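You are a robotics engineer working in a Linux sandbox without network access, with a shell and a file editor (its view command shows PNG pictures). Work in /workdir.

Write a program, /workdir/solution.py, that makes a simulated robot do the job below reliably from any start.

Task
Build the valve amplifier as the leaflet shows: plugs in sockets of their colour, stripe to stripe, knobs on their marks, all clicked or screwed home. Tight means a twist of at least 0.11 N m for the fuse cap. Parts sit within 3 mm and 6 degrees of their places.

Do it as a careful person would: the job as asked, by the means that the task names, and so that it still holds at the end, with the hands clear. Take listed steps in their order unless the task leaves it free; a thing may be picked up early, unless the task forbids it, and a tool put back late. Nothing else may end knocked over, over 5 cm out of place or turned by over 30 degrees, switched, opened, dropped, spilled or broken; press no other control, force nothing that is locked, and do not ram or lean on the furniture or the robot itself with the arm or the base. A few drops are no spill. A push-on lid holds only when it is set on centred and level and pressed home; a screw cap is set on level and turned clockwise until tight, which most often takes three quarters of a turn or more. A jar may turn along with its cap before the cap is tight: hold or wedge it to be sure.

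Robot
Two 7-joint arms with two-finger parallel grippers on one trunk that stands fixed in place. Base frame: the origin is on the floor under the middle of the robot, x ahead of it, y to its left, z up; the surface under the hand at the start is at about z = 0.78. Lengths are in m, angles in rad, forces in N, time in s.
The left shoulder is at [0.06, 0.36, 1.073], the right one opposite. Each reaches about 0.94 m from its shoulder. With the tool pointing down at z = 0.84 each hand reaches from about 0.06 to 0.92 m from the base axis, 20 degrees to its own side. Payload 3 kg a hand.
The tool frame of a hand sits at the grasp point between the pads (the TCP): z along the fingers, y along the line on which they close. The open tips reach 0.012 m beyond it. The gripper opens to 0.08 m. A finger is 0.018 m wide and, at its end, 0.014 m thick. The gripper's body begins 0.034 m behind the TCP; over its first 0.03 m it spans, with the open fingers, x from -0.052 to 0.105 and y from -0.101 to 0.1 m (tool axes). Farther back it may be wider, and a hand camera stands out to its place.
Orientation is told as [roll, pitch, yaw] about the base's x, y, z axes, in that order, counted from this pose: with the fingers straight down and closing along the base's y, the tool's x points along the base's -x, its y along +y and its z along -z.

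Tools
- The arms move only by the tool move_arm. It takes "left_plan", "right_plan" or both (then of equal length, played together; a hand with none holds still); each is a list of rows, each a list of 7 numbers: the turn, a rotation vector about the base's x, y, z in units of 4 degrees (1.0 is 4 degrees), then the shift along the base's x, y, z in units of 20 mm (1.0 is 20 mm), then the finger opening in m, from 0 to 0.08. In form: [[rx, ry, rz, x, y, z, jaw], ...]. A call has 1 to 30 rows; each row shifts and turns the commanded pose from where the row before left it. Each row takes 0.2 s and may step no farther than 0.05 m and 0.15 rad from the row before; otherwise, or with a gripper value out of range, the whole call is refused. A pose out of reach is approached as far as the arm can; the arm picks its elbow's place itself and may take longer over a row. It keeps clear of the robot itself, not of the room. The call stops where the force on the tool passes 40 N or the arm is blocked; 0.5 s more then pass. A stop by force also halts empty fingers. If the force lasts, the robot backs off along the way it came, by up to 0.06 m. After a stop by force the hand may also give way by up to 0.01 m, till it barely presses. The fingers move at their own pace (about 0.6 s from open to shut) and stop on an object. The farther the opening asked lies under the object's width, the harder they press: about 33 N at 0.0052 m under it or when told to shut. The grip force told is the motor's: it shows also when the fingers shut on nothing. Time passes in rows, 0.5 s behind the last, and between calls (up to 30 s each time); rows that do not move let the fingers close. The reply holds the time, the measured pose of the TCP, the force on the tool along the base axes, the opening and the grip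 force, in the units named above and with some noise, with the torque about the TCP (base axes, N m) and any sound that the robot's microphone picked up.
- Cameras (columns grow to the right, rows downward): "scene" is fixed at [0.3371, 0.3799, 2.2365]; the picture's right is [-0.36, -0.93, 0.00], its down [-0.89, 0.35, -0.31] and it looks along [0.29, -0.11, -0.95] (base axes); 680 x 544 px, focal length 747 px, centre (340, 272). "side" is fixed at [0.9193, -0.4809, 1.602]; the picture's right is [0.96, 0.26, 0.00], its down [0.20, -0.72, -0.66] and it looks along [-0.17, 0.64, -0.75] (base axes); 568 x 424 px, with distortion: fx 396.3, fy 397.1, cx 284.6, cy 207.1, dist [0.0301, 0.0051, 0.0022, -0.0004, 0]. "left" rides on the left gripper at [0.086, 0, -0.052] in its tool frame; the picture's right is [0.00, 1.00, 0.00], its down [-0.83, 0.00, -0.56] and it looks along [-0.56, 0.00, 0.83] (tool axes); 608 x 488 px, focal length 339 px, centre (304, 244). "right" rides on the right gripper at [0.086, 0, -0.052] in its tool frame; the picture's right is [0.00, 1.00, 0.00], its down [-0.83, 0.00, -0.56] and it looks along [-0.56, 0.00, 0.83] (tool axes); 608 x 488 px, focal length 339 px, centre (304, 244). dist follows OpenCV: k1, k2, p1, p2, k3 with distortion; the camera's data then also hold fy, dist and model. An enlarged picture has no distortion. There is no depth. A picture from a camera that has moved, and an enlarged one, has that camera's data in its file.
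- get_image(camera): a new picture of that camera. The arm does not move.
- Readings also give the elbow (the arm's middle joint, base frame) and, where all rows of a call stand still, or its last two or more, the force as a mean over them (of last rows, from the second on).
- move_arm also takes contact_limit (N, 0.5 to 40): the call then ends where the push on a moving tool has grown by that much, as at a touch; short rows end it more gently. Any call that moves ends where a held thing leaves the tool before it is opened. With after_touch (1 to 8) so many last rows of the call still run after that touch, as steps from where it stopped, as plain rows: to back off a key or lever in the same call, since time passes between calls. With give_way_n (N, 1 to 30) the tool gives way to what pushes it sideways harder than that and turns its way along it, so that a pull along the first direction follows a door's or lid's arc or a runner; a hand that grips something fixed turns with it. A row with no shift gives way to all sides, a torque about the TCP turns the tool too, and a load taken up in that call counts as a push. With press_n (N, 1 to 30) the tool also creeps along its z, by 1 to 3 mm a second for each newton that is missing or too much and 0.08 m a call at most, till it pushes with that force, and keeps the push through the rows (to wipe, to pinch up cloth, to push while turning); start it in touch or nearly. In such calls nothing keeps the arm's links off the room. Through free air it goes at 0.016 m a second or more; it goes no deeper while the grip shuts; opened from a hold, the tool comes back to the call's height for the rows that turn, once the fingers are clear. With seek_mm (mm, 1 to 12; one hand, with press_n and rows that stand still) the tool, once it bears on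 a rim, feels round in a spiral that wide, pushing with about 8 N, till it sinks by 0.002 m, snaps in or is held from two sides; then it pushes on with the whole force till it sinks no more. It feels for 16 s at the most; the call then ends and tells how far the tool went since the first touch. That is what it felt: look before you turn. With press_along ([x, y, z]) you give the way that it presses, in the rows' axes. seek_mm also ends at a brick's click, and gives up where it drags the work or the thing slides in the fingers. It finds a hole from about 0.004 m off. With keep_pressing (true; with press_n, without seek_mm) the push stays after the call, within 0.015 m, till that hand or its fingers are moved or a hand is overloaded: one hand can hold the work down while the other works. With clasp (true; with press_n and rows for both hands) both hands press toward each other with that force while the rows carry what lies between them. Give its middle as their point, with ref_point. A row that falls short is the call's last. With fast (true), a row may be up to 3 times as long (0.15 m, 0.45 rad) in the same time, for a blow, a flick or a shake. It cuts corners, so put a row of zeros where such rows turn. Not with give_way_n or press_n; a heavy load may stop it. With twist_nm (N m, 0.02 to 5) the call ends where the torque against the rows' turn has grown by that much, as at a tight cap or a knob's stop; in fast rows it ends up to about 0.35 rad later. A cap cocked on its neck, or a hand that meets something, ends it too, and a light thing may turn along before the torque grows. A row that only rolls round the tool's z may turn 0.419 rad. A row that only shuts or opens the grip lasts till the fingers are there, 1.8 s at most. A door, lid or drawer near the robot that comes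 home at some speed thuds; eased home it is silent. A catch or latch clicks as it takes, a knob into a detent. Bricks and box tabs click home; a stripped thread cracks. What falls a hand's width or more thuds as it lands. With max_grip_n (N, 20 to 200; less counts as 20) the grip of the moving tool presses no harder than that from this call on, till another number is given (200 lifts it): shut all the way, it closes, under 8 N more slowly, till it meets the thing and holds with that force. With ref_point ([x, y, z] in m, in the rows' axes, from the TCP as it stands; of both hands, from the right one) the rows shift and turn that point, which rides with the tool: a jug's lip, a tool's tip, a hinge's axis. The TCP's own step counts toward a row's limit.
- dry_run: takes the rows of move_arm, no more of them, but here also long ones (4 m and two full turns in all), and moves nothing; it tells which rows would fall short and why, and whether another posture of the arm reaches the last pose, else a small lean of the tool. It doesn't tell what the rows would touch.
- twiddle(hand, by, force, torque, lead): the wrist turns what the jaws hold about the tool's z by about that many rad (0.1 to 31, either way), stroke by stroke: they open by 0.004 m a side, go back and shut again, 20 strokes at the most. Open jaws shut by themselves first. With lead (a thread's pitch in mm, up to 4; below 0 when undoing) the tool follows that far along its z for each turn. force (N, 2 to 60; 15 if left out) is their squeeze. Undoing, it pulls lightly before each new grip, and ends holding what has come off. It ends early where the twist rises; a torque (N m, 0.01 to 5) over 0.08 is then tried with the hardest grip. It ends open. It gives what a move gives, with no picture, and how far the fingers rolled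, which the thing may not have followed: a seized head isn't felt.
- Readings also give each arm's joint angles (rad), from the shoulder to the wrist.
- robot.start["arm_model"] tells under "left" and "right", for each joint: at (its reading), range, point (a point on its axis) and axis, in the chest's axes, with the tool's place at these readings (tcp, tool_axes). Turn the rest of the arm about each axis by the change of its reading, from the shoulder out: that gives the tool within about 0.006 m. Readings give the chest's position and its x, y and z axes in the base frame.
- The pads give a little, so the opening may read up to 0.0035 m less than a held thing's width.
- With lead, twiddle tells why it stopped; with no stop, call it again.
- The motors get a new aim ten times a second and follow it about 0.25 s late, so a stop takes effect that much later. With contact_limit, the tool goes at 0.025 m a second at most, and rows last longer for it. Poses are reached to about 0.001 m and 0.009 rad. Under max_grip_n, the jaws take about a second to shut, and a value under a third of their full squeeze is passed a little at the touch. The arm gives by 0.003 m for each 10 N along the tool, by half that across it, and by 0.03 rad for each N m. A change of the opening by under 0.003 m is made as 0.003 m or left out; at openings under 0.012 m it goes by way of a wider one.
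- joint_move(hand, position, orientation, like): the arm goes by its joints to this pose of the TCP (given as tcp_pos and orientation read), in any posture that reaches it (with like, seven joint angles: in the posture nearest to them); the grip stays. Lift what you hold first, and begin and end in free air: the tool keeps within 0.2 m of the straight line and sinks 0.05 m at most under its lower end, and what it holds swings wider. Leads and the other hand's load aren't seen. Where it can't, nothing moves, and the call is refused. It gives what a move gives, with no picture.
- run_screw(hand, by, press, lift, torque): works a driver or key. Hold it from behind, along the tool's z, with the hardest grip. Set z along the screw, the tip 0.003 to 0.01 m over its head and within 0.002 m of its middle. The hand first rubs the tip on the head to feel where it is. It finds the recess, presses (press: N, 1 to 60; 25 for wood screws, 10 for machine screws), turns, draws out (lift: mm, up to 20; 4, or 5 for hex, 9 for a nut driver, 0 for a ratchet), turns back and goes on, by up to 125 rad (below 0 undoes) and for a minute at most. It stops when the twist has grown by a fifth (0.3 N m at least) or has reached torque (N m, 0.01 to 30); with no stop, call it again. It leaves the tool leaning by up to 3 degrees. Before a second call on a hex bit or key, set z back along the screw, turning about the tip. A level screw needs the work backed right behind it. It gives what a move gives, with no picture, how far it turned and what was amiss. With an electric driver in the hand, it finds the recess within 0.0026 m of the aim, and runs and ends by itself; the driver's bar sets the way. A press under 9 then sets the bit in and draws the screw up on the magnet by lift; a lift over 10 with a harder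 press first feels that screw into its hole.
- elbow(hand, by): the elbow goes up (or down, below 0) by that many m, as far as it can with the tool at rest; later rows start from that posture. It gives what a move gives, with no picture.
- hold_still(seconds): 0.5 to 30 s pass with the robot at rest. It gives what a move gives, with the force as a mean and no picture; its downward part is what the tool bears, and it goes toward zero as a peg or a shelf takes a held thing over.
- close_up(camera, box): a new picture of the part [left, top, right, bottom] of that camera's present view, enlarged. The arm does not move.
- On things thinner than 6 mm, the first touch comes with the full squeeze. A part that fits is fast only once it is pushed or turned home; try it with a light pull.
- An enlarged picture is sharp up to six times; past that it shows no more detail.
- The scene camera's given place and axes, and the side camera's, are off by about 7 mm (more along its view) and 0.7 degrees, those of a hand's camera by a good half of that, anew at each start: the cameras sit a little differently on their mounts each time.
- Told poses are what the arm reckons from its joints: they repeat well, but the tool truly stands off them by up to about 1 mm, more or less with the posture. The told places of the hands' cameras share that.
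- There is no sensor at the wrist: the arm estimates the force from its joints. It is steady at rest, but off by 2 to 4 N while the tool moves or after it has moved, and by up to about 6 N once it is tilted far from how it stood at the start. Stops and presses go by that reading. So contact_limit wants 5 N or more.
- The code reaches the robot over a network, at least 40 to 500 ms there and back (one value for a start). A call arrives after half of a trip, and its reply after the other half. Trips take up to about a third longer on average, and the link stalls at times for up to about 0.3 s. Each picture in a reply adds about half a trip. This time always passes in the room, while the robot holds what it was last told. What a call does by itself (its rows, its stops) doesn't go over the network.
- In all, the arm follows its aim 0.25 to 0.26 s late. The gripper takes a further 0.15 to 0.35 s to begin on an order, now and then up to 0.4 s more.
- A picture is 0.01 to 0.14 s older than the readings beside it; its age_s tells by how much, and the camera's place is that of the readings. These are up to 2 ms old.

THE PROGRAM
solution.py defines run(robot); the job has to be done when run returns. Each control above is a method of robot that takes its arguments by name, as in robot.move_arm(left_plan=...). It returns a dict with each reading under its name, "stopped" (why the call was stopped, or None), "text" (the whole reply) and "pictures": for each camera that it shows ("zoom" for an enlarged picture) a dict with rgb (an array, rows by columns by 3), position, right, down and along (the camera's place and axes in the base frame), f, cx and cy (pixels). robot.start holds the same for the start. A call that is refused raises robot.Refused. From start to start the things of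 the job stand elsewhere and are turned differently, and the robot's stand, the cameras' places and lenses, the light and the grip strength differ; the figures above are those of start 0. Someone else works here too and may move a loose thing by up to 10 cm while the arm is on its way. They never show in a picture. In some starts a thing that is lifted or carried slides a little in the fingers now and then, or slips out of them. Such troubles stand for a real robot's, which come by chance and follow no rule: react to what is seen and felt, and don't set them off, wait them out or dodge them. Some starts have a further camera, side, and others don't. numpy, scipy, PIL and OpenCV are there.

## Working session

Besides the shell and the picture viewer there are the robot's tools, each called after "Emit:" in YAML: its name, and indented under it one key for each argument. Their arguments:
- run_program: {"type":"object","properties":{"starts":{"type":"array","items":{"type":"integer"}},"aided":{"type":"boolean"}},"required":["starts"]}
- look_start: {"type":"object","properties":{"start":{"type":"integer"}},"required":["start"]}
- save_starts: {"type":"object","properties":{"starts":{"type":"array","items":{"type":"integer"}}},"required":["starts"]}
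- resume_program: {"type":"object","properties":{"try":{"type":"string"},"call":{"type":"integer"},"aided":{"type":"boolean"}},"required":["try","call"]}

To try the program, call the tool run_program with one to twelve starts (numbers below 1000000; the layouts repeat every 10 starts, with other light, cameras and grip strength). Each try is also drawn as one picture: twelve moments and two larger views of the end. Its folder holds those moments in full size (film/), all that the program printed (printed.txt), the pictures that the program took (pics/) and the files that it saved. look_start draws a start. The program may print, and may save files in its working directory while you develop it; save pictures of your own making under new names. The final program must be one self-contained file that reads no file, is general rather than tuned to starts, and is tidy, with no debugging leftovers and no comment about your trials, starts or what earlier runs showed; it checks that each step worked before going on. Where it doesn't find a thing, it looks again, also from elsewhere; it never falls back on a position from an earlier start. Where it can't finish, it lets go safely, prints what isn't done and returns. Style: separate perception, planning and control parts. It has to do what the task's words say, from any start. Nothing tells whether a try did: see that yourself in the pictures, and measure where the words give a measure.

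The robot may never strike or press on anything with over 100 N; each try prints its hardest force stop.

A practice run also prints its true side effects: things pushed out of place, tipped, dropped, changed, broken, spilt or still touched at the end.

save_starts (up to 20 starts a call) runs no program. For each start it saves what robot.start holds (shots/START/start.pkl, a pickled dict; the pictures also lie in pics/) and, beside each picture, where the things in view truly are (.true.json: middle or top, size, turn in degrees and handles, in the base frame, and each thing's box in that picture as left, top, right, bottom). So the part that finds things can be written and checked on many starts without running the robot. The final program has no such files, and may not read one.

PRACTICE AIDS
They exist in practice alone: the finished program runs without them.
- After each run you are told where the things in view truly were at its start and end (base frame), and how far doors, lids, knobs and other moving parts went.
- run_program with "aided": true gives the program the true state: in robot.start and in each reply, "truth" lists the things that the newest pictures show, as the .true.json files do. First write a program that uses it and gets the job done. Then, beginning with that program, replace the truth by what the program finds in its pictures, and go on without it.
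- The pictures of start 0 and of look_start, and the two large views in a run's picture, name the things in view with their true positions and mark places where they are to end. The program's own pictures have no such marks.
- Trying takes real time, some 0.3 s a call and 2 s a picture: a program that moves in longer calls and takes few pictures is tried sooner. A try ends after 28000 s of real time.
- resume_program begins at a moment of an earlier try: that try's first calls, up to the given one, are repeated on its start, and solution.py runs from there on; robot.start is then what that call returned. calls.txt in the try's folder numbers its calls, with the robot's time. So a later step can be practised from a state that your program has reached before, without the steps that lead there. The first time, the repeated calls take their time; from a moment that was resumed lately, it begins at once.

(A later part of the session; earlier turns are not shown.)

```bash
cd /workdir && cat src/00_head.py src/10_kit.py src/20_view.py src/22_chassis.py
```

```text
"""Builds the valve amplifier kit in the order of its leaflet.

The file has five parts: geometry, the kit's dimensions, perception, planning and control.
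Lengths are in metres and angles in radians; poses are given in the robot's base frame.
"""
import itertools
from dataclasses import dataclass, replace
from functools import cache, cached_property, lru_cache

import cv2
import numpy as np
from scipy import ndimage
from scipy.linalg import block_diag
from scipy.optimize import least_squares
from scipy.spatial.transform import Rotation

# ======================================================================================
# Geometry
# ======================================================================================

MM = 0.001
DEG = np.pi / 180
UP = np.array([0.0, 0.0, 1.0])
TOOL_DOWN = np.diag([-1.0, 1.0, -1.0])
HANDS = ("left", "right")


def unit(v):
    return v / np.maximum(np.linalg.norm(v, axis=-1, keepdims=True), 1e-12)


def dot(a, b):
    return np.sum(a * b, axis=-1)


def wrap(angle):
    return (angle + np.pi) % (2 * np.pi) - np.pi


def rotation(vector):
    return Rotation.from_rotvec(vector).as_matrix()


def rotation_vector(matrix):
    return Rotation.from_matrix(matrix).as_rotvec()


def rot_x(angle):
    return rotation(np.multiply.outer(angle, [1.0, 0.0, 0.0]))


def rot_y(angle):
    return rotation(np.multiply.outer(angle, [0.0, 1.0, 0.0]))


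def rot_z(angle):
    return rotation(np.multiply.outer(angle, UP))


def heading(angle):
    """The level unit vector at this angle from the x axis."""
    angle = np.asarray(angle, float)
    return np.stack([np.cos(angle), np.sin(angle), np.zeros_like(angle)], axis=-1)


def bearing(v):
    return np.arctan2(v[..., 1], v[..., 0])


def swing(a, b):
    """The shortest rotation vector that takes the unit vector a to b."""
    axis = np.cross(a, b)
    return unit(axis) * np.arctan2(np.linalg.norm(axis, axis=-1), dot(a, b))[..., None]


def level_distance(a, b):
    return np.linalg.norm((np.asarray(a) - b)[..., :2], axis=-1)


class Pose:
    """A position p with axes R, or an array of them."""

    def __init__(self, p=(0.0, 0.0, 0.0), R=np.eye(3)):
        self.p = np.asarray(p, float)
        self.R = np.asarray(R, float)

    def __matmul__(self, other):
        return Pose(self.p + (self.R @ other.p[..., None])[..., 0], self.R @ other.R)

    def __getitem__(self, index):
        return Pose(self.p[index], self.R[index])

    def __len__(self):
        return len(self.p)

    @staticmethod
    def stack(poses):
        return Pose(np.concatenate([q.p.reshape(-1, 3) for q in poses]),
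                    np.concatenate([q.R.reshape(-1, 3, 3) for q in poses]))

    @property
    def axis(self):
        return self.R[..., 2]

    @property
    def yaw(self):
        return bearing(self.R[..., 0])

    @property
    def lean(self):
        return np.arccos(np.clip(self.R[..., 2, 2], -1, 1))

    def inverse(self):
        back = np.swapaxes(self.R, -1, -2)
        return Pose(-(back @ self.p[..., None])[..., 0], back)

    def apply(self, points):
        points = np.asarray(points, float)
        if points.ndim == 1:
            return self.p + self.R @ points
        return points @ np.swapaxes(self.R, -1, -2) + self.p[..., None, :]

    def shifted(self, by):
        p = self.p + by
        return Pose(p, np.broadcast_to(self.R, p.shape + (3,)))

    def raised(self, by):
        return self.shifted(np.multiply.outer(by, UP))

    def turned(self, vector, about):
        turn = rotation(vector)
        return Pose(about + turn @ (self.p - about), turn @ self.R)


def spins(angles):
    """Poses at the origin that are turned about z."""
    return Pose(np.zeros((len(angles), 3)), rot_z(angles))


# ======================================================================================
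# The kit
#
# The chassis frame lies on the deck under the black socket, x toward the transformers.
# A part's frame lies in the face that it sits on; at home its axes are the chassis's, so
# a plug's stripe is on its -x side and a knob's pointer on its +x side.
# ======================================================================================

TABLE_HEIGHT = 0.78
MAT_THICKNESS = 8 * MM
DECK_HEIGHT = 46 * MM
SOCKET_HEIGHT = 12 * MM
RING_HEIGHT = 13 * MM
PLUG_RADIUS = 15.5 * MM
PLUG_HEIGHT = 18.5 * MM


def spaced(low, high, step):
    return np.linspace(low, high, int(np.ceil(np.max(np.abs(np.subtract(high, low))) / step)) + 1)


def grid(*ticks):
    return np.stack(np.meshgrid(*ticks), axis=-1).reshape(-1, len(ticks))


def inner_ticks(low, high, step):
    ticks = spaced(low, high, step)
    return (ticks[1:] + ticks[:-1]) / 2


def exposed(shape, points, eye):
    """Which points on a shape's skin it does not hide from the eye."""
    along = np.array([1, 2, *range(4, 80, 4)])[:, None, None] * MM
    return ~shape.holds(points + along * unit(eye - points), -0.2 * MM).any(axis=0)


class Turned:
    """A solid of revolution about z, from (z, radius) pairs in millimetres; its rims show as edges."""

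    def __init__(self, *profile, rims=(), bore=-np.inf):
        self.profile, self.rims, self.bore = np.array(profile) * MM, np.array(rims) * MM, bore * MM
        self.bottom, self.top = self.profile[[0, -1], 0]
        self.hollow = bore > 0
        self.radius = self.profile[:, 1].max()
        self.hull = np.concatenate([r * heading(np.arange(16) * np.pi / 8) + z * UP for z, r in self.profile])

    def radius_at(self, z):
        return np.interp(z, *self.profile.T, left=0, right=0)

    def holds(self, points, margin=0.0):
        r, z = np.hypot(points[..., 0], points[..., 1]), points[..., 2]
        radius = self.radius_at(np.clip(z, self.bottom + 1e-6, self.top - 1e-6))
        return (r < radius + margin) & (r > self.bore - margin) & (z > self.bottom - margin) & (z < self.top + margin)

    def surface(self, step):
        corners = [(self.bottom, 0), *self.profile, (self.top, 0)]
        circles = np.concatenate([spaced(a, b, step)[1:] for a, b in zip(corners, corners[1:])])
        return np.concatenate([r * heading(spaced(0, 2 * np.pi, step / max(r, step))) + z * UP for z, r in circles])

    def outline(self, eye, step):
        """Points on the edges that are seen from the eye, and the edges' directions."""
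        points, tangents = [], []
        for (z0, r0), (z1, r1) in zip(self.profile, self.profile[1:]):
            if z1 - z0 < step:
                continue
            slope, heights = (r1 - r0) / (z1 - z0), inner_ticks(0, z1 - z0, step)[:, None]
            cosine = (r0 + slope * (eye[2] - z0)) / max(np.hypot(*eye[:2]), 1e-6)
            for side in (-1, 1) if abs(cosine) < 0.95 else ():
                outward = heading(bearing(eye) + side * np.arccos(cosine))
                points.append(r0 * outward + z0 * UP + heights * (slope * outward + UP))
                tangents.append(np.ones_like(heights) * unit(slope * outward + UP))
        for z, r in self.rims:
            outward = heading(inner_ticks(0, 2 * np.pi, step / r))
            skin = self.radius_at(np.array([z - 1e-5, z + 1e-5])).min()
            outward = outward[exposed(self, max(r, skin) * outward + z * UP, eye)]
            points.append(r * outward + z * UP)
            tangents.append(np.cross(UP, outward))
        return np.concatenate(points), np.concatenate(tangents)


class Block:
    """A box, from its x, y and z ranges in millimetres."""

    hollow = False

    def __init__(self, *ranges):
        self.low, self.high = np.array(ranges).T * MM
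        self.bottom, self.top = self.low[2], self.high[2]
        self.radius = np.linalg.norm((self.high - self.low)[:2]) / 2
        self.hull = self.surface(60 * MM)

    def holds(self, points, margin=0.0):
        return np.all((points > self.low - margin) & (points < self.high + margin), axis=-1)

    def surface(self, step):
        faces = []
        for axis in range(3):
            ticks = [spaced(a, b, step) if k != axis else [a, b] for k, (a, b) in enumerate(zip(self.low, self.high))]
            faces.append(grid(*ticks))
        return np.concatenate(faces)

    def outline(self, eye, step):
        """Points on the edges that are seen from the eye, and the edges' directions."""
        points, tangents = [], []
        for axis in range(3):
            ticks = [inner_ticks(a, b, step) if k == axis else [a, b] for k, (a, b) in enumerate(zip(self.low, self.high))]
            points.append(grid(*ticks))
            tangents.append(np.tile(np.eye(3)[axis], (len(points[-1]), 1)))
        points, tangents = np.concatenate(points), np.concatenate(tangents)
        seen = exposed(self, points, eye)
        return points[seen], tangents[seen]


def rod(bottom, top, radius, bore=-np.inf):
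    return Turned((bottom, radius), (top, radius), bore=bore)


@dataclass
class Mark:
    """A line that tells how a part is turned."""
    ends: np.ndarray            # as (z, radius)
    bearing: float
    width: float
    contrast: int               # 1 for a bright line, -1 for a dark one


STRIPE = Mark(np.array([(3, 15.9), (16, 15.9)]) * MM, np.pi, 3 * MM, 1)
POINTER = Mark(np.array([(19.5, 4.5), (19.5, 9.5)]) * MM, 0.0, 2 * MM, -1)


@dataclass(eq=False)
class Kind:
    """A sort of part. Its lengths are given in millimetres."""
    name: str
    shape: object
    looks: list                 # pairs of a material and a solid that shows it from every side
    seats: tuple = ()           # where such parts go, in the chassis frame
    symmetry: int = 0           # ways round that it fits; 0 for any
    fastening: str = "rest"     # "rest", "snap" or "screw"
    lead_in: float = 0          # height over its seat at which it meets its counterpart
    grip_heights: tuple = ()    # where the pads may hold it, the best first
    mark: Mark = None

    def __post_init__(self):
        self.seats, self.grip_heights = np.array(self.seats) * MM, np.array(self.grip_heights) * MM
        self.lead_in *= MM
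        self.plug = self.mark is STRIPE
        self.middle = UP * (self.shape.bottom + self.shape.top) / 2
        self.size = np.linalg.norm(self.shape.hull - self.middle, axis=1).max()
        self.width = np.ptp(self.shape.hull[:, 0])


def plug(name, body, rims, looks, places, grip_heights):
    base = [(-11, 2.5), (-9, 4), (0, 4), (0, 15.5), (18.5, 15.5)]
    shape = Turned(*base, *body, rims=[*base[-2:], *rims])
    return Kind(name, shape, looks, [(x, y, SOCKET_HEIGHT / MM) for x, y in places], 1, "snap", 11, grip_heights, STRIPE)


PLUG_BASE, CAN, CAN_TOP = rod(0, 18.5, 15.5), rod(0, 70, 15.5), rod(68.5, 73, 13)
COVER = Kind(
    "transformer cover", Block((-29, 29), (-27, 27), (0, 52)), [("black", Block((-29, 29), (-27, 27), (0, 52)))],
    [(72, y, 0) for y in (0, -132, 132)], 2, "rest", 48, (40, 12))
CAPACITOR = plug(
    "capacitor can", [(70, 15.5), (71, 13)], [(70, 15.5), (71, 13)], [("blue", CAN)],
    [(72, -64), (72, 64)], (60, 52, 66, 44, 36, 28, 20, 12, 4))
RECTIFIER = plug(
    "rectifier valve", [(18.5, 14.5), (56.5, 21), (76, 15), (89, 13.5), (95, 3)], [(28.3, 13), (75, 13)],
    [("black", PLUG_BASE), ("glass", Turned((18.5, 14.5), (56.5, 21), (89, 13), (95, 3)))], [(0, 0)], (84, 56.5, 10, 3))
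POWER = plug(
    "power valve", [(18.5, 14.5), (85, 14.5), (92.5, 9.5), (95, 3)], [(28.3, 13), (75, 13)],
    [("brown", PLUG_BASE), ("glass", Turned((18.5, 14.5), (87, 14.5), (95, 5)))], [(0, y) for y in (-135, -72, 72, 135)], (76, 68, 83, 60, 52, 44, 36, 28, 10, 3))
DRIVER = plug(
    "driver valve", [(18.5, 14), (53.5, 14), (60, 10), (63, 3)], [(28, 12.5), (43, 12.5)],
    [("red", PLUG_BASE), ("glass", Turned((18.5, 14), (55, 14), (63, 5)))], [(-68, -98), (-68, 98)], (46, 39, 52, 32, 10, 3))
SHIELD = Kind(
    "valve shield", Turned((0, 19), (56, 19), rims=[(z, r) for z in (0, 56) for r in (16.5, 19)]),
    [("metal", rod(54.5, 57, 19, bore=16.5))], [(-68, -98, 0), (-68, 98, 0)], 0, "rest", 76, (46, 38, 28))
KNOB = Kind(
    "control knob", Turned((0, 12.2), (9, 12.2), (9, 11.2), (19, 11.2), rims=[(0, 12.2), (8.5, 12.2), (19, 10.8)]),
    [("cream", Turned((0, 12.2), (19, 11)))], [(-74, y, 1) for y in (0, -45, 45)], 1, "snap", 8, (14, 5), POINTER)
JEWEL = Kind(
    "pilot jewel", Turned((0, 10.2), (9, 10.2), (13, 9.3), (15.5, 4), rims=[(0, 10.2), (8.7, 10.1), (13, 9.2)]),
    [("green", Turned((0, 10.2), (13.5, 9.7)))], [(-82, -151, 3)], 0, "snap", 10, (11, 4))
FUSE_CAP = Kind(
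    "fuse cap", Turned((0, 12.7), (20, 12.7), rims=[(0, 12.7), (8.7, 12.6), (19.7, 12.4)]),
    [("black", rod(0, 20, 12.7))], [(-82, 151, 4.7)], 0, "screw", 9, (20, 5))
LEAFLET = (COVER, CAPACITOR, RECTIFIER, POWER, DRIVER, SHIELD, KNOB, JEWEL, FUSE_CAP)

RING = Kind("stand ring", Turned((0, 18), (13, 18), rims=[(0, 18), (12.7, 18), (12.7, 11.7)]),
            [("wood", rod(11, 13, 17, bore=13))])
CHASSIS_BODY = Block((-113, 105), (-177, 177), (-DECK_HEIGHT / MM, 0))
CHASSIS_SOLIDS = (
    [(CHASSIS_BODY, np.zeros(3))]
    + [(Block((-113, 105), (-4.5, 4.5), (0, 2)), np.array([0, side * 172.5, 0]) * MM) for side in (-1, 1)]
    + [(Block((-24, 24), (-22, 22), (0, 48)), seat) for seat in COVER.seats]
    + [(Turned((-12, 15.5), (0, 15.5)), seat) for kind in LEAFLET if kind.plug for seat in kind.seats]
    + [(Turned((-1, 3), (8, 3)), seat) for seat in KNOB.seats]
    + [(Turned((-4, 11), (0, 11), (0, 6), (10, 6)), kind.seats[0]) for kind in (JEWEL, FUSE_CAP)])
MAT = Block((-205, 197), (-450, 450), (-(DECK_HEIGHT + MAT_THICKNESS) / MM, -DECK_HEIGHT / MM))


MEASURED, SIGHTED, DISTURBED = 0.5 * MM, 2.5 * MM, 7 * MM


@dataclass(eq=False, frozen=True)
class Part:
    kind: Kind
    pose: Pose
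    score: float = 0.0      # how well it fitted the pictures
    doubt: float = SIGHTED  # how far it may be from that pose
    seat: int = None        # the seat that it has been built into
    marked: bool = False    # whether its stripe or pointer has been seen

    @property
    def middle(self):
        return self.pose.apply(self.kind.middle)

    @property
    def standing(self):
        return self.pose.lean < 30 * DEG


FULL_OPENING = 80 * MM
PAD_AHEAD = 3.4 * MM        # from the TCP to the middle of the pads
CAMERA_MOUNT = Pose([0.087, 0.0, -0.053], rot_y(-34.2 * DEG) @ rot_z(np.pi / 2))


def finger_solids(opening):
    """The two fingers as blocks in the tool frame."""
    steps = [((-9, 9), (0, 14.5), (-5, 12)), ((-9.5, 9.5), (8, 19), (-12, -5)),
             ((-10, 10), (11, 23), (-19, -12)), ((-10.5, 10.5), (10, 26), (-34, -19))]
    return [(Block(*ranges), Pose(R=rot_z(turn)) @ Pose([0, opening / 2, 0]))
            for ranges in steps for turn in (0, np.pi)]


HAND_SOLIDS = [
    (Block((-21, 21), (-101, 101), (-48, -34)), Pose()),
    (Block((-25, 25), (-103, 103), (-66, -48)), Pose()),
    (Block((-31, 31), (-104, 104), (-105, -66)), Pose()),
    (Block((-52, -25), (-16, 16), (-82, -45)), Pose()),
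    (Block((-15, 15), (-13, 13), (-12, 12)), Pose([0.088, 0, -0.066], CAMERA_MOUNT.R)),
    (Block((-32, 32), (-6, 6), (-6, 6)), Pose([0.056, 0, -0.083], rot_y(-20 * DEG))),
    (Turned((-290, 48), (-100, 45)), Pose())]


# ======================================================================================
# Perception
# ======================================================================================

# For each material, how much its hue varies and its usual shades, dark to bright, where the deck is grey.
MATERIALS = {
    "mat": (0.07, (4, 7, 3), (8, 13, 6), (27, 38, 25), (80, 103, 83)),
    "wood": (0.06, (36, 21, 7), (70, 48, 26), (140, 105, 68), (205, 173, 133)),
    "black": (0.07, (3, 3, 2), (9, 8, 6), (32, 30, 29)),
    "glass": (0.07, (27, 26, 23), (54, 52, 49), (110, 107, 105)),
    "metal": (0.06, (75, 69, 62), (104, 98, 96), (220, 225, 245)),
    "cream": (0.05, (60, 50, 30), (138, 122, 90), (200, 188, 154), (228, 222, 200)),
    "brown": (0.13, (12, 3, 1), (37, 10, 4), (60, 24, 10), (90, 52, 42)),
    "red": (0.15, (30, 3, 2), (85, 10, 6), (144, 34, 26), (180, 75, 68)),
    "blue": (0.13, (4, 6, 16), (10, 24, 55), (41, 61, 110), (85, 102, 150)),
    "green": (0.2, (2, 18, 2), (10, 52, 13), (24, 72, 28), (45, 130, 55))}
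SHADE_LOW, SHADE_STEP, SHADE_COUNT = np.array([1.7, -1.6, -1.5]), np.array([0.15, 0.025, 0.03]), (27, 148, 87)


def shade(rgb):
    """Logarithmic brightness, redness and blueness."""
    red, green, blue = np.log(np.moveaxis(rgb, -1, 0) + 6)
    return np.stack([(red + green + blue) / 3, red - green, blue - green], axis=-1)


@cache
def likeness_tables():
    """For each material and shade, from 0 to 255, how likely it is against the likeliest material."""
    ticks = [low + step * np.arange(count) for low, step, count in zip(SHADE_LOW, SHADE_STEP, SHADE_COUNT)]
    chances = np.zeros((len(MATERIALS), *SHADE_COUNT), np.float32)
    for chance, (variation, *shades) in zip(chances, MATERIALS.values()):
        shades = shade(np.array(shades, float))
        for usual in np.linspace(shades[:-1], shades[1:], 5).reshape(-1, 3):
            hue = variation + 0.03 * max(3.2 - usual[0], 0)
            terms = [((t - u) / w) ** 2 for t, u, w in zip(ticks, usual, (0.35, hue, 1.2 * hue))]
            np.maximum(chance, np.exp(-0.5 * np.minimum(sum(np.ix_(*terms)), 60)), out=chance)
    tables = 255 * (chances / (chances.max(axis=0) + 0.01)) ** 0.7
    return dict(zip(MATERIALS, tables.astype(np.uint8).reshape(len(MATERIALS), -1)))


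class View:
    """A picture with its camera. The mount error is a shift and a turn in the camera's axes."""

    def __init__(self, picture, white=np.ones(3), tool=None, opening=None):
        self.rgb = np.ascontiguousarray(picture["rgb"])
        left, _, right = np.linalg.svd(np.column_stack([picture[k] for k in ("right", "down", "along")]))
        self.told = Pose(picture["position"], left @ right)
        self.focal = float(picture["f"])
        self.centre = np.array([picture["cx"], picture["cy"]], float) - 0.5
        self.size = np.array(self.rgb.shape[1::-1])
        self.white, self.tool, self.opening = white, tool, opening
        self.likenesses = {}
        self.camera = self.told

    def remount(self, error):
        self.camera = self.told @ Pose(error[:3], rotation(error[3:6]))
        return self

    def project(self, points):
        local = (points - self.camera.p) @ self.camera.R
        return local[..., :2] / np.maximum(local[..., 2:], 1e-3) * self.focal + self.centre

    def rays(self, pixels):
        flat = (np.asarray(pixels, float) - self.centre) / self.focal
        return np.concatenate([flat, np.ones_like(flat[..., :1])], axis=-1) @ self.camera.R.T

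    def at_height(self, pixels, z):
        rays = self.rays(pixels)
        return self.camera.p + rays * (z - self.camera.p[2]) / np.minimum(rays[..., 2:], -1e-3)

    def pixel_size(self, point):
        return abs((point - self.camera.p) @ self.camera.axis) / self.focal

    def contains(self, points, border=2):
        pixels = self.project(points)
        return np.all((pixels >= border) & (pixels < self.size - 1 - border), axis=-1)

    def sample(self, image, points):
        return sample(image, self.project(points))

    @cached_property
    def tones(self):
        """Logarithmic brightness and two hues, weighted so that shadows count for little."""
        mix = np.array([[0.33, 0.33, 0.33], [1.5, -1.5, 0.0], [-0.6, -0.6, 1.2]], np.float32)
        return np.log(cv2.GaussianBlur(self.rgb.astype(np.float32), (0, 0), 0.7) + 14) @ mix.T

    @cached_property
    def shades(self):
        """Each pixel's place in the tables of likeness."""
        rgb = self.rgb.astype(np.float32)
        sharp, soft = (cv2.GaussianBlur(rgb, (0, 0), blur) for blur in (0.8, 2.0))
        rgb = np.where(soft.max(axis=2, keepdims=True) < 25, soft, sharp) / self.white.astype(np.float32)
        index = np.rint((shade(rgb) - SHADE_LOW) / SHADE_STEP).astype(np.int32)
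        return np.ravel_multi_index(np.moveaxis(index, 2, 0), SHADE_COUNT, mode="clip").astype(np.int32)

    def likeness(self, material):
        if material not in self.likenesses:
            self.likenesses[material] = likeness_tables()[material][self.shades]
        return self.likenesses[material]

    def covered(self, solids, margin):
        """A mask of the pixels that these convex solids cover."""
        mask = np.zeros(self.rgb.shape[:2], np.uint8)
        for shape, pose in solids:
            points = pose.apply(shape.hull)
            points = points[(points - self.camera.p) @ self.camera.axis > 0.02]
            if len(points) > 2:
                hull = cv2.convexHull(np.rint(self.project(points)).astype(np.int32))
                cv2.fillConvexPoly(mask, hull, 1)
                cv2.polylines(mask, [hull], True, 1, 1 + int(2 * margin / self.pixel_size(points.mean(axis=0))))
        return mask

    @cached_property
    def fingers(self):
        solids = [] if self.tool is None else finger_solids(self.opening)
        return self.covered([(shape, self.tool @ pose) for shape, pose in solids], 2 * MM)

    def shows(self, points, space=None):
        """Which points are in the picture and hidden neither by the fingers nor by what fills the space."""
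        seen = self.contains(points, 4) & (self.sample(self.fingers, points) == 0)
        return seen if space is None else seen & space.in_sight(self.camera.p, points)

    def patch(self, image, frame, half, step):
        """The image as it lies on the xy plane of a frame: rows run along x, columns along y."""
        ticks = np.arange(-round(half / step), round(half / step) + 1) * step
        points = frame.p + ticks[:, None, None] * frame.R[:, 0] + ticks[None, :, None] * frame.R[:, 1]
        return self.sample(image, points)


def sample(image, pixels):
    """Interpolates an image at an array of (column, row) places."""
    shape = pixels.shape[:-1]
    if pixels.size == 0:
        return np.zeros(shape + image.shape[2:], image.dtype)
    grid = np.clip(pixels, -1e4, 1e4).astype(np.float32).reshape(-1, shape[-1] if shape else 1, 2)
    values = cv2.remap(image, grid, None, cv2.INTER_LINEAR, borderMode=cv2.BORDER_REPLICATE)
    return values.reshape(shape + image.shape[2:])


def blobs(mask, least_area):
    """The middles (column, row) and areas of the connected regions of a mask."""
    _, _, stats, middles = cv2.connectedComponentsWithStats(mask.astype(np.uint8))
    return [(m, s[cv2.CC_STAT_AREA]) for m, s in zip(middles[1:], stats[1:]) if s[cv2.CC_STAT_AREA] >= least_area]


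def peak_offset(before, at, after):
    """Where the parabola through three equally spaced values peaks."""
    return np.clip(0.5 * (before - after) / np.minimum(before + after - 2 * at, -1e-9), -1, 1)


# ---- The chassis, which also serves to calibrate the cameras -------------------------

def spot_chassis(view):
    """A rough chassis pose from the pattern of its red and blue sockets, or None."""
    rgb = cv2.GaussianBlur(view.rgb.astype(np.float32), (0, 0), 1.0) + 6
    red = rgb[..., 0] > 2.8 * np.maximum(rgb[..., 1], rgb[..., 2])
    blue = (rgb[..., 2] > 1.8 * rgb[..., 0]) & (rgb[..., 2] > 1.25 * rgb[..., 1])
    height = TABLE_HEIGHT + MAT_THICKNESS + DECK_HEIGHT + SOCKET_HEIGHT
    found = []
    for mask in (red, blue):
        closed = cv2.morphologyEx(mask.astype(np.uint8), cv2.MORPH_CLOSE, np.ones((5, 5), np.uint8))
        found.append(np.array([view.at_height(middle, height) for middle, _ in blobs(closed, 25)]))
    reds, blues = found
    best, least = None, 20 * MM
    if len(reds) < 2 or len(blues) < 2:
        return None
    for a, b in itertools.permutations(reds, 2):
        pose = Pose((a + b) / 2, rot_z(bearing(a - b) - np.pi / 2)) @ Pose(-np.mean(DRIVER.seats, axis=0))
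        misfit = sum(level_distance(seen, pose.apply(seat)).min()
                     for kind, seen in ((DRIVER, reds), (CAPACITOR, blues)) for seat in kind.seats) / 2
        if misfit < least:
            best, least = pose, misfit
    return best


class Landmark:
    """A flat pattern on the chassis, drawn by a function of x and y."""

    STEP = 0.3 * MM

    def __init__(self, places, half, brightness, valid):
        self.places = [np.array(place) for place in places]
        self.half = half
        count = 2 * round(half / self.STEP) + 1
        x, y = np.meshgrid(*[(np.arange(4 * count) - (4 * count - 1) / 2) * self.STEP / 4] * 2, indexing="ij")
        drawing = cv2.resize(brightness(x, y).astype(np.float32), (count, count), interpolation=cv2.INTER_AREA)
        self.pattern = cv2.GaussianBlur(drawing, (0, 0), 1.2)
        self.mask = cv2.resize(valid(x, y).astype(np.float32), (count, count), interpolation=cv2.INTER_NEAREST)

    def match(self, view, brightness, frame, reach):
        """The pixel of the pattern that is expected at this frame, or None."""
        if not view.contains(frame.p, self.half / view.pixel_size(frame.p)):
            return None
        patch = view.patch(brightness, frame, self.half + reach, self.STEP)
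        fit = np.nan_to_num(cv2.matchTemplate(patch, self.pattern, cv2.TM_CCOEFF_NORMED, mask=self.mask), 0, 0, 0, 0)
        i, j = np.unravel_index(np.argmax(fit), fit.shape)
        if not (0.8 < fit[i, j] < 1.01 and 0 < min(i, j) and max(i, j) < len(fit) - 1):
            return None
        offset = np.array([i + peak_offset(*fit[i - 1:i + 2, j]), j + peak_offset(*fit[i, j - 1:j + 2])])
        return view.project(frame.p + frame.R[:, :2] @ (offset - (len(fit) - 1) / 2) * self.STEP)


def socket_face(x, y):
    keyhole = (np.hypot(x, y) < 4.4 * MM) | ((abs(y) < 1.7 * MM) & (x < 0) & (x > -7 * MM))
    pins = heading((np.arange(8) + 0.5) * np.pi / 4) * 9.5 * MM
    pinholes = np.any([np.hypot(x - px, y - py) < 1.3 * MM for px, py, _ in pins], axis=0)
    return 1.0 - keyhole - 0.85 * pinholes


SOCKET_FACES = Landmark(
    [seat for kind in (DRIVER, POWER, CAPACITOR) for seat in kind.seats], 14 * MM, socket_face,
    lambda x, y: (np.hypot(x, y) < 13.5 * MM) & ~((abs(y) < 3 * MM) & (x < -10 * MM)))
KNOB_MARKS = Landmark(
    [(-56.5 * MM, seat[1], 0.0) for seat in KNOB.seats], 6 * MM,
    lambda x, y: (abs(x) < 3.5 * MM) & (abs(y) < 0.8 * MM), lambda x, y: abs(y) < 3.5 * MM)


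def sight_landmarks(view, chassis, reach, landmarks=(SOCKET_FACES, KNOB_MARKS)):
    """Pairs of a point in the chassis frame and the pixel where the view shows it."""
    brightness = view.rgb.max(axis=2).astype(np.float32)
    pairs = [(place, mark.match(view, brightness, chassis @ Pose(place), reach))
             for mark in landmarks for place in mark.places]
    return [(place, pixel) for place, pixel in pairs if pixel is not None]


def calibrate(views, chassis, spread):
    """Fits a camera's mount error and the chassis pose to views of the chassis.

    spread holds the expected errors of the mount's shift and turn and of the chassis's.
    Returns the mount error, the chassis pose and the number of views that took part.
    """
    def placed(x):
        return Pose(chassis.p + x[6:9], rot_z(x[9]) @ chassis.R)

    def misfit(x):
        parts = [x / prior]
        for view, places, pixels in seen:
            scale = view.pixel_size(chassis.p) / (0.4 * MM)
            parts.append(((view.remount(x).project(placed(x).apply(places)) - pixels) * scale).ravel())
        return np.concatenate(parts)

    prior = np.repeat(spread, [3, 3, 3, 1])
    solution, seen = np.zeros(10), []
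    for reach, landmarks in ((22 * MM, [SOCKET_FACES]), (4 * MM, [SOCKET_FACES, KNOB_MARKS])):
        pairs = [sight_landmarks(view.remount(solution), placed(solution), reach, landmarks) for view in views]
        seen = [(view, *map(np.array, zip(*found))) for view, found in zip(views, pairs) if len(found) >= 3]
        solution = least_squares(misfit, solution, x_scale=prior).x
        solution = least_squares(misfit, solution, x_scale=prior, loss="soft_l1", f_scale=2.0).x
    return solution[:6], placed(solution), len(seen)


def deck_colour(views, chassis):
    """The colour that the grey deck has in these views, at a mean of 1."""
    points = chassis.apply(np.array([(x, y, 0) for x in (-100, -35, 30) for y in (-110, -36, 36, 110)]) * MM)
    colours = np.concatenate([view.sample(cv2.blur(view.rgb, (5, 5)), points[view.shows(points)]) for view in views])
    return np.median(colours / (colours.mean(axis=1, keepdims=True) + 1e-3), axis=0)
```

```bash
cd /workdir && cat src/24_fit.py src/26_search.py src/28_measure.py src/30_reach.py
```

```text
# ---- Fitting a part's outline to the edges in some views -----------------------------

VIEW_ERROR = 0.5 * MM       # how far one view may be off against the others


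@dataclass
class Edges:
    """Points of an outline and, across each, the offsets and strengths of the nearest edges."""
    points: np.ndarray
    normals: np.ndarray
    weights: np.ndarray
    offsets: np.ndarray
    strengths: np.ndarray

    @staticmethod
    def joined(several):
        return Edges(*(np.concatenate(column) for column in zip(*(vars(some).values() for some in several))))


def strongest(points, normals, weights, ticks, response, strength):
    before, at, after = response[:, :-2], response[:, 1:-1], response[:, 2:]
    strengths = (at > before) * (at >= after) * strength[:, 1:-1]
    offsets = ticks[1:-1] + (ticks[1] - ticks[0]) * peak_offset(before, at, after)
    best = np.argsort(-strengths, axis=1)[:, :4]
    return Edges(points, normals, weights, *(np.take_along_axis(a, best, axis=1) for a in (offsets, strengths)))


def find_edges(view, kind, pose, reach, space):
    """Sharp changes of tone near the part's edges."""
    eye, pixel = view.camera.p, view.pixel_size(pose.p)
    points, tangents = kind.shape.outline(pose.inverse().apply(eye), np.clip(kind.shape.radius / 5, 2 * MM, 4 * MM))
    seen = view.shows(pose.apply(points), space)
    points, tangents = pose.apply(points[seen]), tangents[seen] @ pose.R.T
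    rays = unit(points - eye)
    across = np.cross(rays, tangents)
    normals, step = unit(across), max(0.15 * MM, 0.6 * pixel)
    ticks = np.arange(-round(reach / step) - 4, round(reach / step) + 5) * step
    beside = np.linspace(-1, 1, 5)[:, None, None] * max(1 * MM, 1.8 * pixel) * np.cross(normals, rays)
    profiles = view.sample(view.tones, (points + beside)[:, :, None] + ticks[:, None] * normals[:, None]).mean(axis=0)
    contrast = np.linalg.norm(ndimage.gaussian_filter1d(profiles, 1.2, axis=1, order=1), axis=2)
    noise = 0.006 + 0.75 * (np.quantile(contrast, 0.3) if contrast.size else 0)
    strength = np.maximum(contrast - noise, 0) / (contrast + noise)
    return strongest(points, normals, np.linalg.norm(across, axis=1), ticks, contrast, strength)


def looks_of(kind, pose):
    """A lying shield mirrors the ceiling all along; a standing one shows only its rim."""
    return [("metal", kind.shape)] if kind is SHIELD and pose.lean > 30 * DEG else kind.looks


def unhidden(view, kind, pose, solid, points, space):
    """Which points of one of a part's coloured solids the view shows."""
    seen, back = view.shows(points, space), pose.inverse()
    for other in [other for _, other in looks_of(kind, pose)] + [CAN_TOP] * (kind is CAPACITOR):
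        if other is not solid:
            seen &= exposed(other, back.apply(points), back.apply(view.camera.p))
    return seen


def silhouette(view, solid, pose):
    """Points round a convex solid as the view shows it, and the directions that lead out of it."""
    corners = pose.apply(solid.hull)
    corners = corners[cv2.convexHull(view.project(corners).astype(np.float32), returnPoints=False)[:, 0]]
    sides = np.roll(corners, -1, axis=0) - corners
    across = np.cross(unit(corners - view.camera.p), sides)
    marks = np.concatenate([[0], np.cumsum(np.linalg.norm(across, axis=1))])
    places = np.interp(inner_ticks(0, marks[-1], 4 * MM), marks, np.arange(len(marks)))
    side = places.astype(int)
    points = corners[side] + (places - side)[:, None] * sides[side]
    return points, unit(across[side]) * np.sign(dot(across[side], points - corners.mean(axis=0)))[:, None]


def find_borders(view, kind, pose, reach, space):
    """Where the colours of the part's materials end, near their silhouettes."""
    ticks, found = np.arange(-reach - 6 * MM, reach + 6 * MM, 1 * MM), []
    for material, solid in looks_of(kind, pose):
        points, normals = silhouette(view, solid, pose)
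        seen = unhidden(view, kind, pose, solid, points, space)
        points, normals = points[seen], normals[seen]
        profiles = view.sample(view.likeness(material), points[:, None] + ticks[:, None] * normals[:, None]) / 255
        drop = np.maximum(-6 * ndimage.gaussian_filter1d(profiles, 2.4, axis=1, order=1), 0)
        found.append(strongest(points, normals, np.ones(len(points)), ticks, drop, drop))
    return Edges.joined(found)


def snap_to_edges(slopes, edges, starts, pull, widths):
    """Moves each start to where the outline lies on the most edges, and returns the best one.

    The unknowns are in units of their expected errors and drawn toward pull; slopes tells how
    far each one moves each point across the outline. Also returns each point's support.
    """
    slopes, offsets, strengths, x = (a.astype(np.float32) for a in (slopes, edges.offsets, edges.strengths, starts))
    for width in widths:
        kernel = strengths * np.exp(-0.5 * np.minimum(((offsets - (x @ slopes.T)[..., None]) / width) ** 2, 30))
        support, targets = kernel.max(axis=2), offsets[np.arange(len(offsets)), kernel.argmax(axis=2)]
        weighted = slopes.T * (0.5 * support * edges.weights / width ** 2)[:, None]
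        x = np.linalg.solve(weighted @ slopes + np.eye(len(pull)), weighted @ targets[..., None] + pull[:, None])[..., 0]
        x = x.astype(np.float32)
    best = np.argmax(support @ edges.weights - ((x - pull) ** 2).sum(axis=1))
    return x[best].astype(float), support[best]


def fit_outline(kind, pose, views, spread, space=None):
    """The pose near this one at which the part fits the views best, and the share of its outline found.

    The columns of spread are the expected errors, each a shift and a turn about the part's middle.
    """
    random, count = np.random.default_rng(0), spread.shape[1]
    doubt = max(np.linalg.norm(spread[:3], axis=0).max(), 0.7 * kind.size * np.linalg.norm(spread[3:], axis=0).max())
    fine = max(0.25 * MM, 0.55 * np.median([view.pixel_size(pose.p) for view in views]))
    stages = [(find_borders, 3 * doubt, 2 * MM, 30), (find_borders, 8 * MM, 1.5 * MM, 8)] if doubt > 4.5 * MM else []
    stages += [(find_edges, np.clip(2.5 * doubt, 3 * MM, 7 * MM), fine, 50), (find_edges, 2.5 * MM, fine, 10),
               (find_edges, 2 * MM, fine, 1)]
    moved, score = np.zeros(count), 0.0
    for find, reach, width, tries in stages:
        found = [find(view, kind, pose, reach, space) for view in views]
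        edges, middle = Edges.joined(found), pose.apply(kind.middle)
        if len(edges.points) < 12:
            return pose, 0.0
        slopes = np.hstack([edges.normals, np.cross(edges.points - middle, edges.normals)]) @ spread
        slips = block_diag(*[some.normals @ view.camera.R[:, :2] for some, view in zip(found, views)])
        pull = np.concatenate([-moved, np.zeros(slips.shape[1])])
        starts = random.normal(size=(tries, len(pull))) * np.linspace(0, 0.5 * reach / doubt, tries)[:, None]
        widths = np.geomspace(max(reach / 5, 2 * width), width, 5).repeat(2)
        x, support = snap_to_edges(np.hstack([slopes, VIEW_ERROR * slips]), edges, starts, pull, widths.tolist())
        change = spread @ x[:count]
        pose, moved = pose.turned(change[3:], middle).shifted(change[:3]), moved + x[:count]
        score = support @ edges.weights / (edges.weights.sum() + 5)
    return pose, score


def colour_merit(likenesses, strictness):
    """From pairs of the likeness inside and round a part, one pair for each of its materials."""
    contrasts = [np.maximum(inside * (inside - strictness * around), 0.04 * inside) for inside, around in likenesses]
    return np.prod(contrasts, axis=0) ** (1 / len(contrasts))


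@cache
def core_points(solid):
    """Points well inside a solid; a hollow one is too thin to keep off its skin."""
    points = np.random.default_rng(0).uniform(solid.hull.min(axis=0), solid.hull.max(axis=0), (1500, 3))
    return points[solid.holds(points, 0 if solid.hollow else -1.5 * MM)][:80]


def colour_score(kind, pose, views, space=None):
    """From 0 to 1, how well the colours in and round the part's silhouettes suit it.

    Shadows look black and the deck looks like glass, so these count for less round a part.
    """
    likenesses = []
    for material, solid in looks_of(kind, pose):
        inside, around = [], []
        for view in views:
            points, normals = silhouette(view, solid, pose)
            for values, some in ((inside, pose.apply(core_points(solid))), (around, points + 4 * MM * normals)):
                values.extend(view.sample(view.likeness(material), some)[unhidden(view, kind, pose, solid, some, space)])
        inside, around = (np.sum(values) / 255 / (len(values) + 5) for values in (inside, around))
        likenesses.append((inside, around * (0.4 if material in ("black", "glass") else 1)))
    return colour_merit(likenesses, 1.5)


def spigot_score(pose, views, space):
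    """How blue it is where a capacitor's spigot would stick out."""
    points = np.array([(x, y, -6) for x in (-2, 0, 2) for y in (-2, 0, 2)]) * MM
    values = []
    for view in views:
        seen = exposed(CAN, points, pose.inverse().apply(view.camera.p)) & view.shows(pose.apply(points), space)
        values.extend(view.sample(view.likeness("blue"), pose.apply(points))[seen] / 255)
    return np.sum(values) / (len(values) + 3)


def lookalikes(kind, pose, rough):
    """The pose and others in which the part looks much the same."""
    if kind is COVER:
        return [pose @ Pose(R=rot_z(turn * DEG)) for turn in ((0, 45, 90, 135) if rough else (0, 90))]
    if kind is CAPACITOR and pose.lean > 30 * DEG:
        return [pose, pose @ Pose(CAN.top * UP, rot_y(np.pi))]
    return [pose]


def fit_part(kind, pose, views, spread, space=None):
    pose, outline = fit_outline(kind, pose, views, spread, space)
    if kind is CAPACITOR:
        outline *= 0.9 + 0.25 * spigot_score(pose, views, space)
    return Part(kind, pose, np.sqrt(outline * colour_score(kind, pose, views, space)))


def fit_likeliest(kind, pose, views, spread, space, rough=False):
    fits = [fit_part(kind, option, views, spread, space) for option in lookalikes(kind, pose, rough)]
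    return max(fits, key=lambda part: part.score)


def freedom(level, vertical, lean, turn):
    return np.diag([level, level, vertical, lean, lean, turn])


def read_mark(kind, pose, view, space=None):
    """How far a stripe or pointer is turned from where the pose has it, and how clearly it shows."""
    sideways = np.vstack([view.camera.R[:, :2], np.zeros((3, 2))]) * MM
    pose, _ = fit_outline(kind, pose, [view], sideways, space)
    turns = np.arange(-180, 180) * DEG
    z, r = np.linspace(*kind.mark.ends, 9).T[:, :, None]
    brightness = np.log((cv2.blur(view.rgb, (3, 3)) / view.white).min(axis=2) + 10).astype(np.float32)

    def strip(offset):
        outward = heading(turns + kind.mark.bearing + offset / r)
        points = pose.apply(r[..., None] * outward + z[..., None] * UP)
        seen = view.shows(points[4], space)
        if kind.plug:
            seen &= outward[4] @ unit(pose.inverse().apply(view.camera.p) * [1, 1, 0]) > 0.35
        return np.where(seen, kind.mark.contrast * view.sample(brightness, points), np.nan)

    middle = np.mean([strip(offset) for offset in np.linspace(-0.4, 0.4, 5) * kind.mark.width], axis=0)
    beside = np.maximum(*[strip(side * (kind.mark.width / 2 + 1.5 * MM)) for side in (-1, 1)])
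    response = np.nan_to_num(np.sort(middle - beside, axis=0)[3])
    peak = np.argmax(response)
    near = np.arange(-12, 13)
    weights = np.maximum(response[(peak + near) % 360] - response[peak] / 2, 0) + 1e-9
    return turns[peak] + np.average(near, weights=weights) * DEG, response[peak]


# ---- Searching the bench for parts by their colours ----------------------------------

LATTICE = np.array([2, 2, 4]) * MM


def probes(kind, pose):
    """For each of a part's materials, lattice points that should show it and others round them that should not."""
    reach = np.ceil((kind.size + 10 * MM) / LATTICE).astype(int)
    cells = grid(*[np.arange(-n, n + 1) for n in reach])
    points = (cells + np.rint(pose.apply(kind.middle) / LATTICE)) * LATTICE
    points = np.random.default_rng(0).permutation(points)
    local = pose.inverse().apply(points)
    for material, solid in looks_of(kind, pose):
        inside = points[solid.holds(local, 0 if solid.hollow else -2 * MM)]
        half = max(3 * MM, pose.axis[2] * (solid.top - solid.bottom) / 2)
        level = abs(points[:, 2] - pose.apply(UP * (solid.bottom + solid.top) / 2)[2]) < half
        around = solid.holds(local[level], 8 * MM) & ~solid.holds(local[level], 3 * MM)
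        yield material, inside[:40], points[level][around][:40]


def lying_pose(kind, yaw):
    """A part on its side, with its middle over the origin."""
    return Pose(kind.width / 2 * UP, rot_z(yaw) @ rot_y(np.pi / 2)) @ Pose(-kind.middle)


def resting_poses(kind):
    """Ways in which a part may rest, with its middle over the origin, on the mat (z = 0) or the table."""
    floors = (0.0, -MAT_THICKNESS)
    if kind is RING:
        return [Pose()]
    if kind is COVER:
        return [Pose(z * UP, rot_z(yaw)) for z in floors for yaw in np.arange(0, 180, 10) * DEG]
    standing = [Pose(z * UP) for z in ((RING_HEIGHT,) if kind.plug else floors)]
    yaws = np.arange(0, 360, 10) if kind.plug else np.arange(0, 180, 15) if kind is SHIELD else []
    return standing + [lying_pose(kind, yaw * DEG).raised(z) for z in floors for yaw in yaws]


@cache
def templates(kind, standing):
    return [(pose, list(probes(kind, pose))) for pose in resting_poses(kind) if Part(kind, pose).standing == standing]


class ColourField:
    """How well, by all the views together, each lattice point over the bench shows each material."""

    LOW, HIGH = np.array([-0.30, -0.68]), np.array([0.28, 0.68])

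    def __init__(self, views, chassis, known):
        self.frame = chassis.raised(MAT.top)
        self.shape = np.rint((self.HIGH - self.LOW) / LATTICE[:2]).astype(int)
        self.views = [(view, 1 - (view.fingers | view.covered(known, 1 * MM))) for view in views]
        self.layer, self.coverage = lru_cache(60)(self._layer), cache(self._coverage)
        self.images = lru_cache(3)(lambda material: [view.likeness(material) * free for view, free in self.views])

    def _gather(self, images, level):
        total = np.zeros(self.shape, np.float32)
        corner = self.frame.apply([*self.LOW, level * LATTICE[2]])
        for (view, _), image in zip(self.views, images):
            lens = np.array([[view.focal, 0, view.centre[0]], [0, view.focal, view.centre[1]], [0, 0, 1]])
            plane = np.column_stack([self.frame.R[:, [1, 0]] * LATTICE[0], corner - view.camera.p])
            total += cv2.warpPerspective(image, lens @ view.camera.R.T @ plane, tuple(self.shape[::-1]),
                                         flags=cv2.INTER_LINEAR | cv2.WARP_INVERSE_MAP)
        return total

    def _coverage(self, level):
        return self._gather([255 * free for _, free in self.views], level)

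    def _layer(self, material, level):
        return self._gather(self.images(material), level) / (self.coverage(level) + 50)

    def _mean(self, material, points, border):
        total = np.zeros(self.shape - 2 * border, np.float32)
        for i, j, level in np.rint(points / LATTICE).astype(int) + [border, border, 0]:
            total += self.layer(material, level)[i:i + total.shape[0], j:j + total.shape[1]]
        return total / len(points)

    def candidates(self, kind, standing, count):
        """The poses at which the colours suit this kind of part best."""
        border = int((kind.size + 12 * MM) / LATTICE[0]) + 1
        best = np.zeros(self.shape - 2 * border, np.float32)
        which = np.zeros(best.shape, int)
        for index, (_, groups) in enumerate(templates(kind, standing)):
            score = colour_merit([[self._mean(material, some, border) for some in both] for material, *both in groups], 0.7)
            which[score > best] = index
            best = np.maximum(best, score)
        peaks = np.argwhere((best == ndimage.maximum_filter(best, 13)) & (best > 0.12))
        return [self.frame @ templates(kind, standing)[which[i, j]][0].shifted([*self.LOW, 0] + LATTICE * [i + border, j + border, 0])
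                for i, j in sorted(peaks, key=lambda peak: -best[tuple(peak)])[:count]]


def best_views(views, kind, pose, count, space=None):
    """The views that show a part best, from sides that differ."""
    points = pose.apply(kind.shape.hull[::3])
    shares = {view: view.shows(points, space).mean() for view in views}
    directions = {view: unit(view.camera.p - pose.p) for view in views if shares[view] > 0.35}

    def worth(view):
        novelty = min([0.5] + [np.linalg.norm(directions[view] - directions[other]) for other in chosen])
        return shares[view] * (novelty + 0.1) * np.sqrt(directions[view][2]) / (view.pixel_size(pose.p) + 1 * MM)

    chosen = []
    while len(chosen) < min(count, len(directions)):
        chosen.append(max((view for view in directions if view not in chosen), key=worth))
    return chosen


def overlap(a, b):
    """Whether two parts claim the same room."""
    def inside(one, other):
        core = one.kind.middle + np.multiply.outer([0.3, 0.7], one.kind.shape.hull - one.kind.middle).reshape(-1, 3)
        return other.kind.shape.holds((other.pose.inverse() @ one.pose).apply(core)).mean()

    if {a.kind.plug, b.kind.plug} == {True, False} and RING in (a.kind, b.kind):
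        return False
    return max(inside(a, b), inside(b, a)) > 0.2


def find_parts(views, chassis, wanted, earlier, built, space):
    """What may be loose parts of the wanted kinds and numbers, the likeliest first. Earlier finds are tried too."""
    known = [(shape, chassis @ Pose(place)) for shape, place in CHASSIS_SOLIDS] + [(part.kind.shape, part.pose) for part in built]
    colours, found = ColourField(views, chassis, known), []
    for part in earlier:
        some = best_views(views, part.kind, part.pose, 4, space)
        if some:
            found.append(fit_part(part.kind, part.pose, some, freedom(2 * MM, 1 * MM, 0.02, 0.04), space))
    for kind, count in wanted.items():
        for standing in (True, False) if count else ():
            for pose in colours.candidates(kind, standing, count + 3):
                flat = looks_of(kind, pose)[0][1].hollow
                spread = freedom(2.5 * MM if flat else 7 * MM, 1.5 * MM if standing else 5 * MM, 0.04 if standing else 0.1, 0.15)
                some = best_views(views, kind, pose, 4, space)
                if len(some) >= 2:
                    found.append(fit_likeliest(kind, pose, some, spread, space, rough=True))
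    return sorted(found, key=credit, reverse=True)


def credit(part):
    """A small part also fits into a corner of a large one, and any pale patch is like a lying shield."""
    return part.score * (0.5 if part.kind.size < 18 * MM or part.kind is SHIELD and not part.standing else 1)


# ---- Measuring a part whose place is roughly known -----------------------------------

CLEAR_MARK = 0.35           # the least contrast at which a stripe or pointer counts as seen


def with_mark(part, views, space=None):
    """The part, turned so that its stripe or pointer is where the views show it."""
    readings = [read_mark(part.kind, part.pose, view, space) for view in views] if part.kind.mark else []
    clearest, contrast = max(readings, key=lambda reading: reading[1], default=(0, 0))
    if contrast < CLEAR_MARK:
        return part
    offsets, weights = np.array([(wrap(turn - clearest), c ** 2 * (c > CLEAR_MARK)) for turn, c in readings]).T
    turn = clearest + np.average(offsets, weights=weights * (abs(offsets) < 10 * DEG))
    return replace(part, pose=part.pose @ Pose(R=rot_z(turn)), marked=True)


def measure(part, views, space):
    """The part as several close views show it. One that stands nearly upright is taken to stand flat."""
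    kind, doubt = part.kind, max(part.doubt, SIGHTED)
    spread = freedom(doubt, 2 * MM, 0.04 if part.standing else 15 * doubt, 25 * doubt)
    found = fit_likeliest(kind, part.pose, views, spread, space, rough=doubt > SIGHTED)
    if found.pose.lean < 5 * DEG:
        upright = found.pose.turned(swing(found.pose.axis, UP), found.middle)
        flat = fit_part(kind, upright, views, freedom(1 * MM, 1 * MM, 0, 0.03), space)
        found = flat if flat.score > 0.96 * found.score else found
    return replace(with_mark(found, views, space) if found.standing else found, doubt=MEASURED)


def confirms(view, part, space):
    """Whether a view agrees that a part is at its pose, or at least shows too little of that place to deny it."""
    if view.shows(part.pose.apply(core_points(part.kind.shape)), space).mean() < 0.35:
        return True
    found = fit_part(part.kind, part.pose, [view], freedom(1 * MM, 0.3 * MM, 0.005, 0.02), space)
    return found.score > 0.25 and level_distance(found.middle, part.middle) < 2.5 * MM


def measure_held(part, view):
    """A part in the hand as that hand's camera shows it. It can only slide and swivel between the pads."""
    def spread(slide, swivel):
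        turns = view.tool.R * [0.01, swivel, 0.01]
        shifts = np.cross(turns.T, part.middle - view.tool.apply(PAD_AHEAD * UP)).T
        return np.block([[view.tool.R * [slide, 0.3 * MM, slide], shifts], [np.zeros((3, 3)), turns]])

    firm, slid = (fit_part(part.kind, part.pose, [view], spread(*doubts)) for doubts in ((0.8 * MM, 0.02), (5 * MM, 0.15)))
    return with_mark(slid if slid.score > 1.15 * firm.score else firm, [view])


# ======================================================================================
# Planning
# ======================================================================================

@dataclass
class Posture:
    """How an arm stands, elbow up, at one or more tool poses."""
    roll: np.ndarray        # reading of the last joint
    forearm: Pose           # at the wrist, with z along the axis that it bends about and x toward the elbow
    ease: np.ndarray        # 1 where comfortable, below 0 where out of reach


class Reach:
    """A quick model of what one arm can reach, taken from the robot's description of it."""

    def __init__(self, model, chest):
        points, axes = np.array(model["point"]), np.array(model["axis"])
        tool_axis = unit(np.array(model["tcp"]) - points[6])
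        self.shoulder = np.array(chest) + points[0]
        self.upper = np.linalg.norm(points[3] - points[1])
        self.fore = np.linalg.norm(points[4] - points[3])
        self.crank = np.arccos(abs(axes[4] @ unit(points[4] - points[3])))
        self.offset = np.linalg.norm(np.cross(model["tcp"] - points[5], tool_axis))
        self.length = (model["tcp"] - points[5]) @ tool_axis
        self.sense = -np.sign(axes[6] @ tool_axis)
        self.roll_range = model["range"][6]

    def posture(self, tool):
        flange = tool.p - self.length * tool.axis
        forearm = unit(unit((flange - self.shoulder) * [1, 1, 0]) - 0.4 * UP)
        outward = np.zeros_like(flange)
        for _ in range(8):
            previous = outward
            outward = unit(0.5 * previous + unit(forearm - dot(forearm, tool.axis)[..., None] * tool.axis))
            span = flange - self.offset * outward - self.shoulder
            distance = np.linalg.norm(span, axis=-1)
            cosine = (distance ** 2 + self.fore ** 2 - self.upper ** 2) / (2 * distance * self.fore)
            slope = (np.arcsin(span[..., 2] / distance) - np.arccos(np.clip(cosine, -1, 1)))[..., None]
            radial = unit(span * [1, 1, 0])
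            forearm = np.cos(slope - self.crank) * radial + np.sin(slope - self.crank) * UP
        hinge = unit(np.cross(outward, tool.axis))
        slack = self.upper + self.fore - distance
        bend = np.arccos(np.clip(dot(forearm, tool.axis), -1, 1))
        twist = np.arccos(np.clip(dot(hinge, np.cross(UP, radial)), -1, 1))
        low, high = self.roll_range
        middle = (low + high) / 2
        angle = np.arctan2(-dot(outward, tool.R[..., 1]), -dot(outward, tool.R[..., 0]))
        roll = middle + wrap(self.sense * angle - middle)
        ease = np.min([(slack - 3 * MM) / (30 * MM), (distance - 0.27) / 0.05, (bend - 0.3) / 0.25, (2.5 - bend) / 0.4,
                       (2.2 - twist) / 0.6, (roll - low - 0.12) / 0.25, (high - roll - 0.12) / 0.25,
                       (0.05 - np.linalg.norm(outward - previous, axis=-1)) / 0.02, np.ones_like(bend)], axis=0)
        return Posture(roll, Pose(self.shoulder + span, np.stack([-forearm, np.cross(forearm, hinge), hinge], axis=-1)), ease)

    def between(self, start, goal):
        """Evenly spaced tool poses from start to goal that keep the last joint inside its range."""
        ends = Pose.stack([start, goal])
        tilts, rolls = swing(-UP, ends.axis), self.posture(ends).roll
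        turn = np.linalg.norm(tilts[1] - tilts[0]) + abs(rolls[1] - rolls[0])
        count = int(max(np.linalg.norm(goal.p - start.p) / (8 * MM), turn / 0.04)) + 2
        path = Pose(np.linspace(start.p, goal.p, count), rotation(np.linspace(*tilts, count)) @ TOOL_DOWN)
        missing = np.linspace(*rolls, count) - self.posture(path).roll
        return Pose(path.p, path.R @ rot_z(-self.sense * missing))
```

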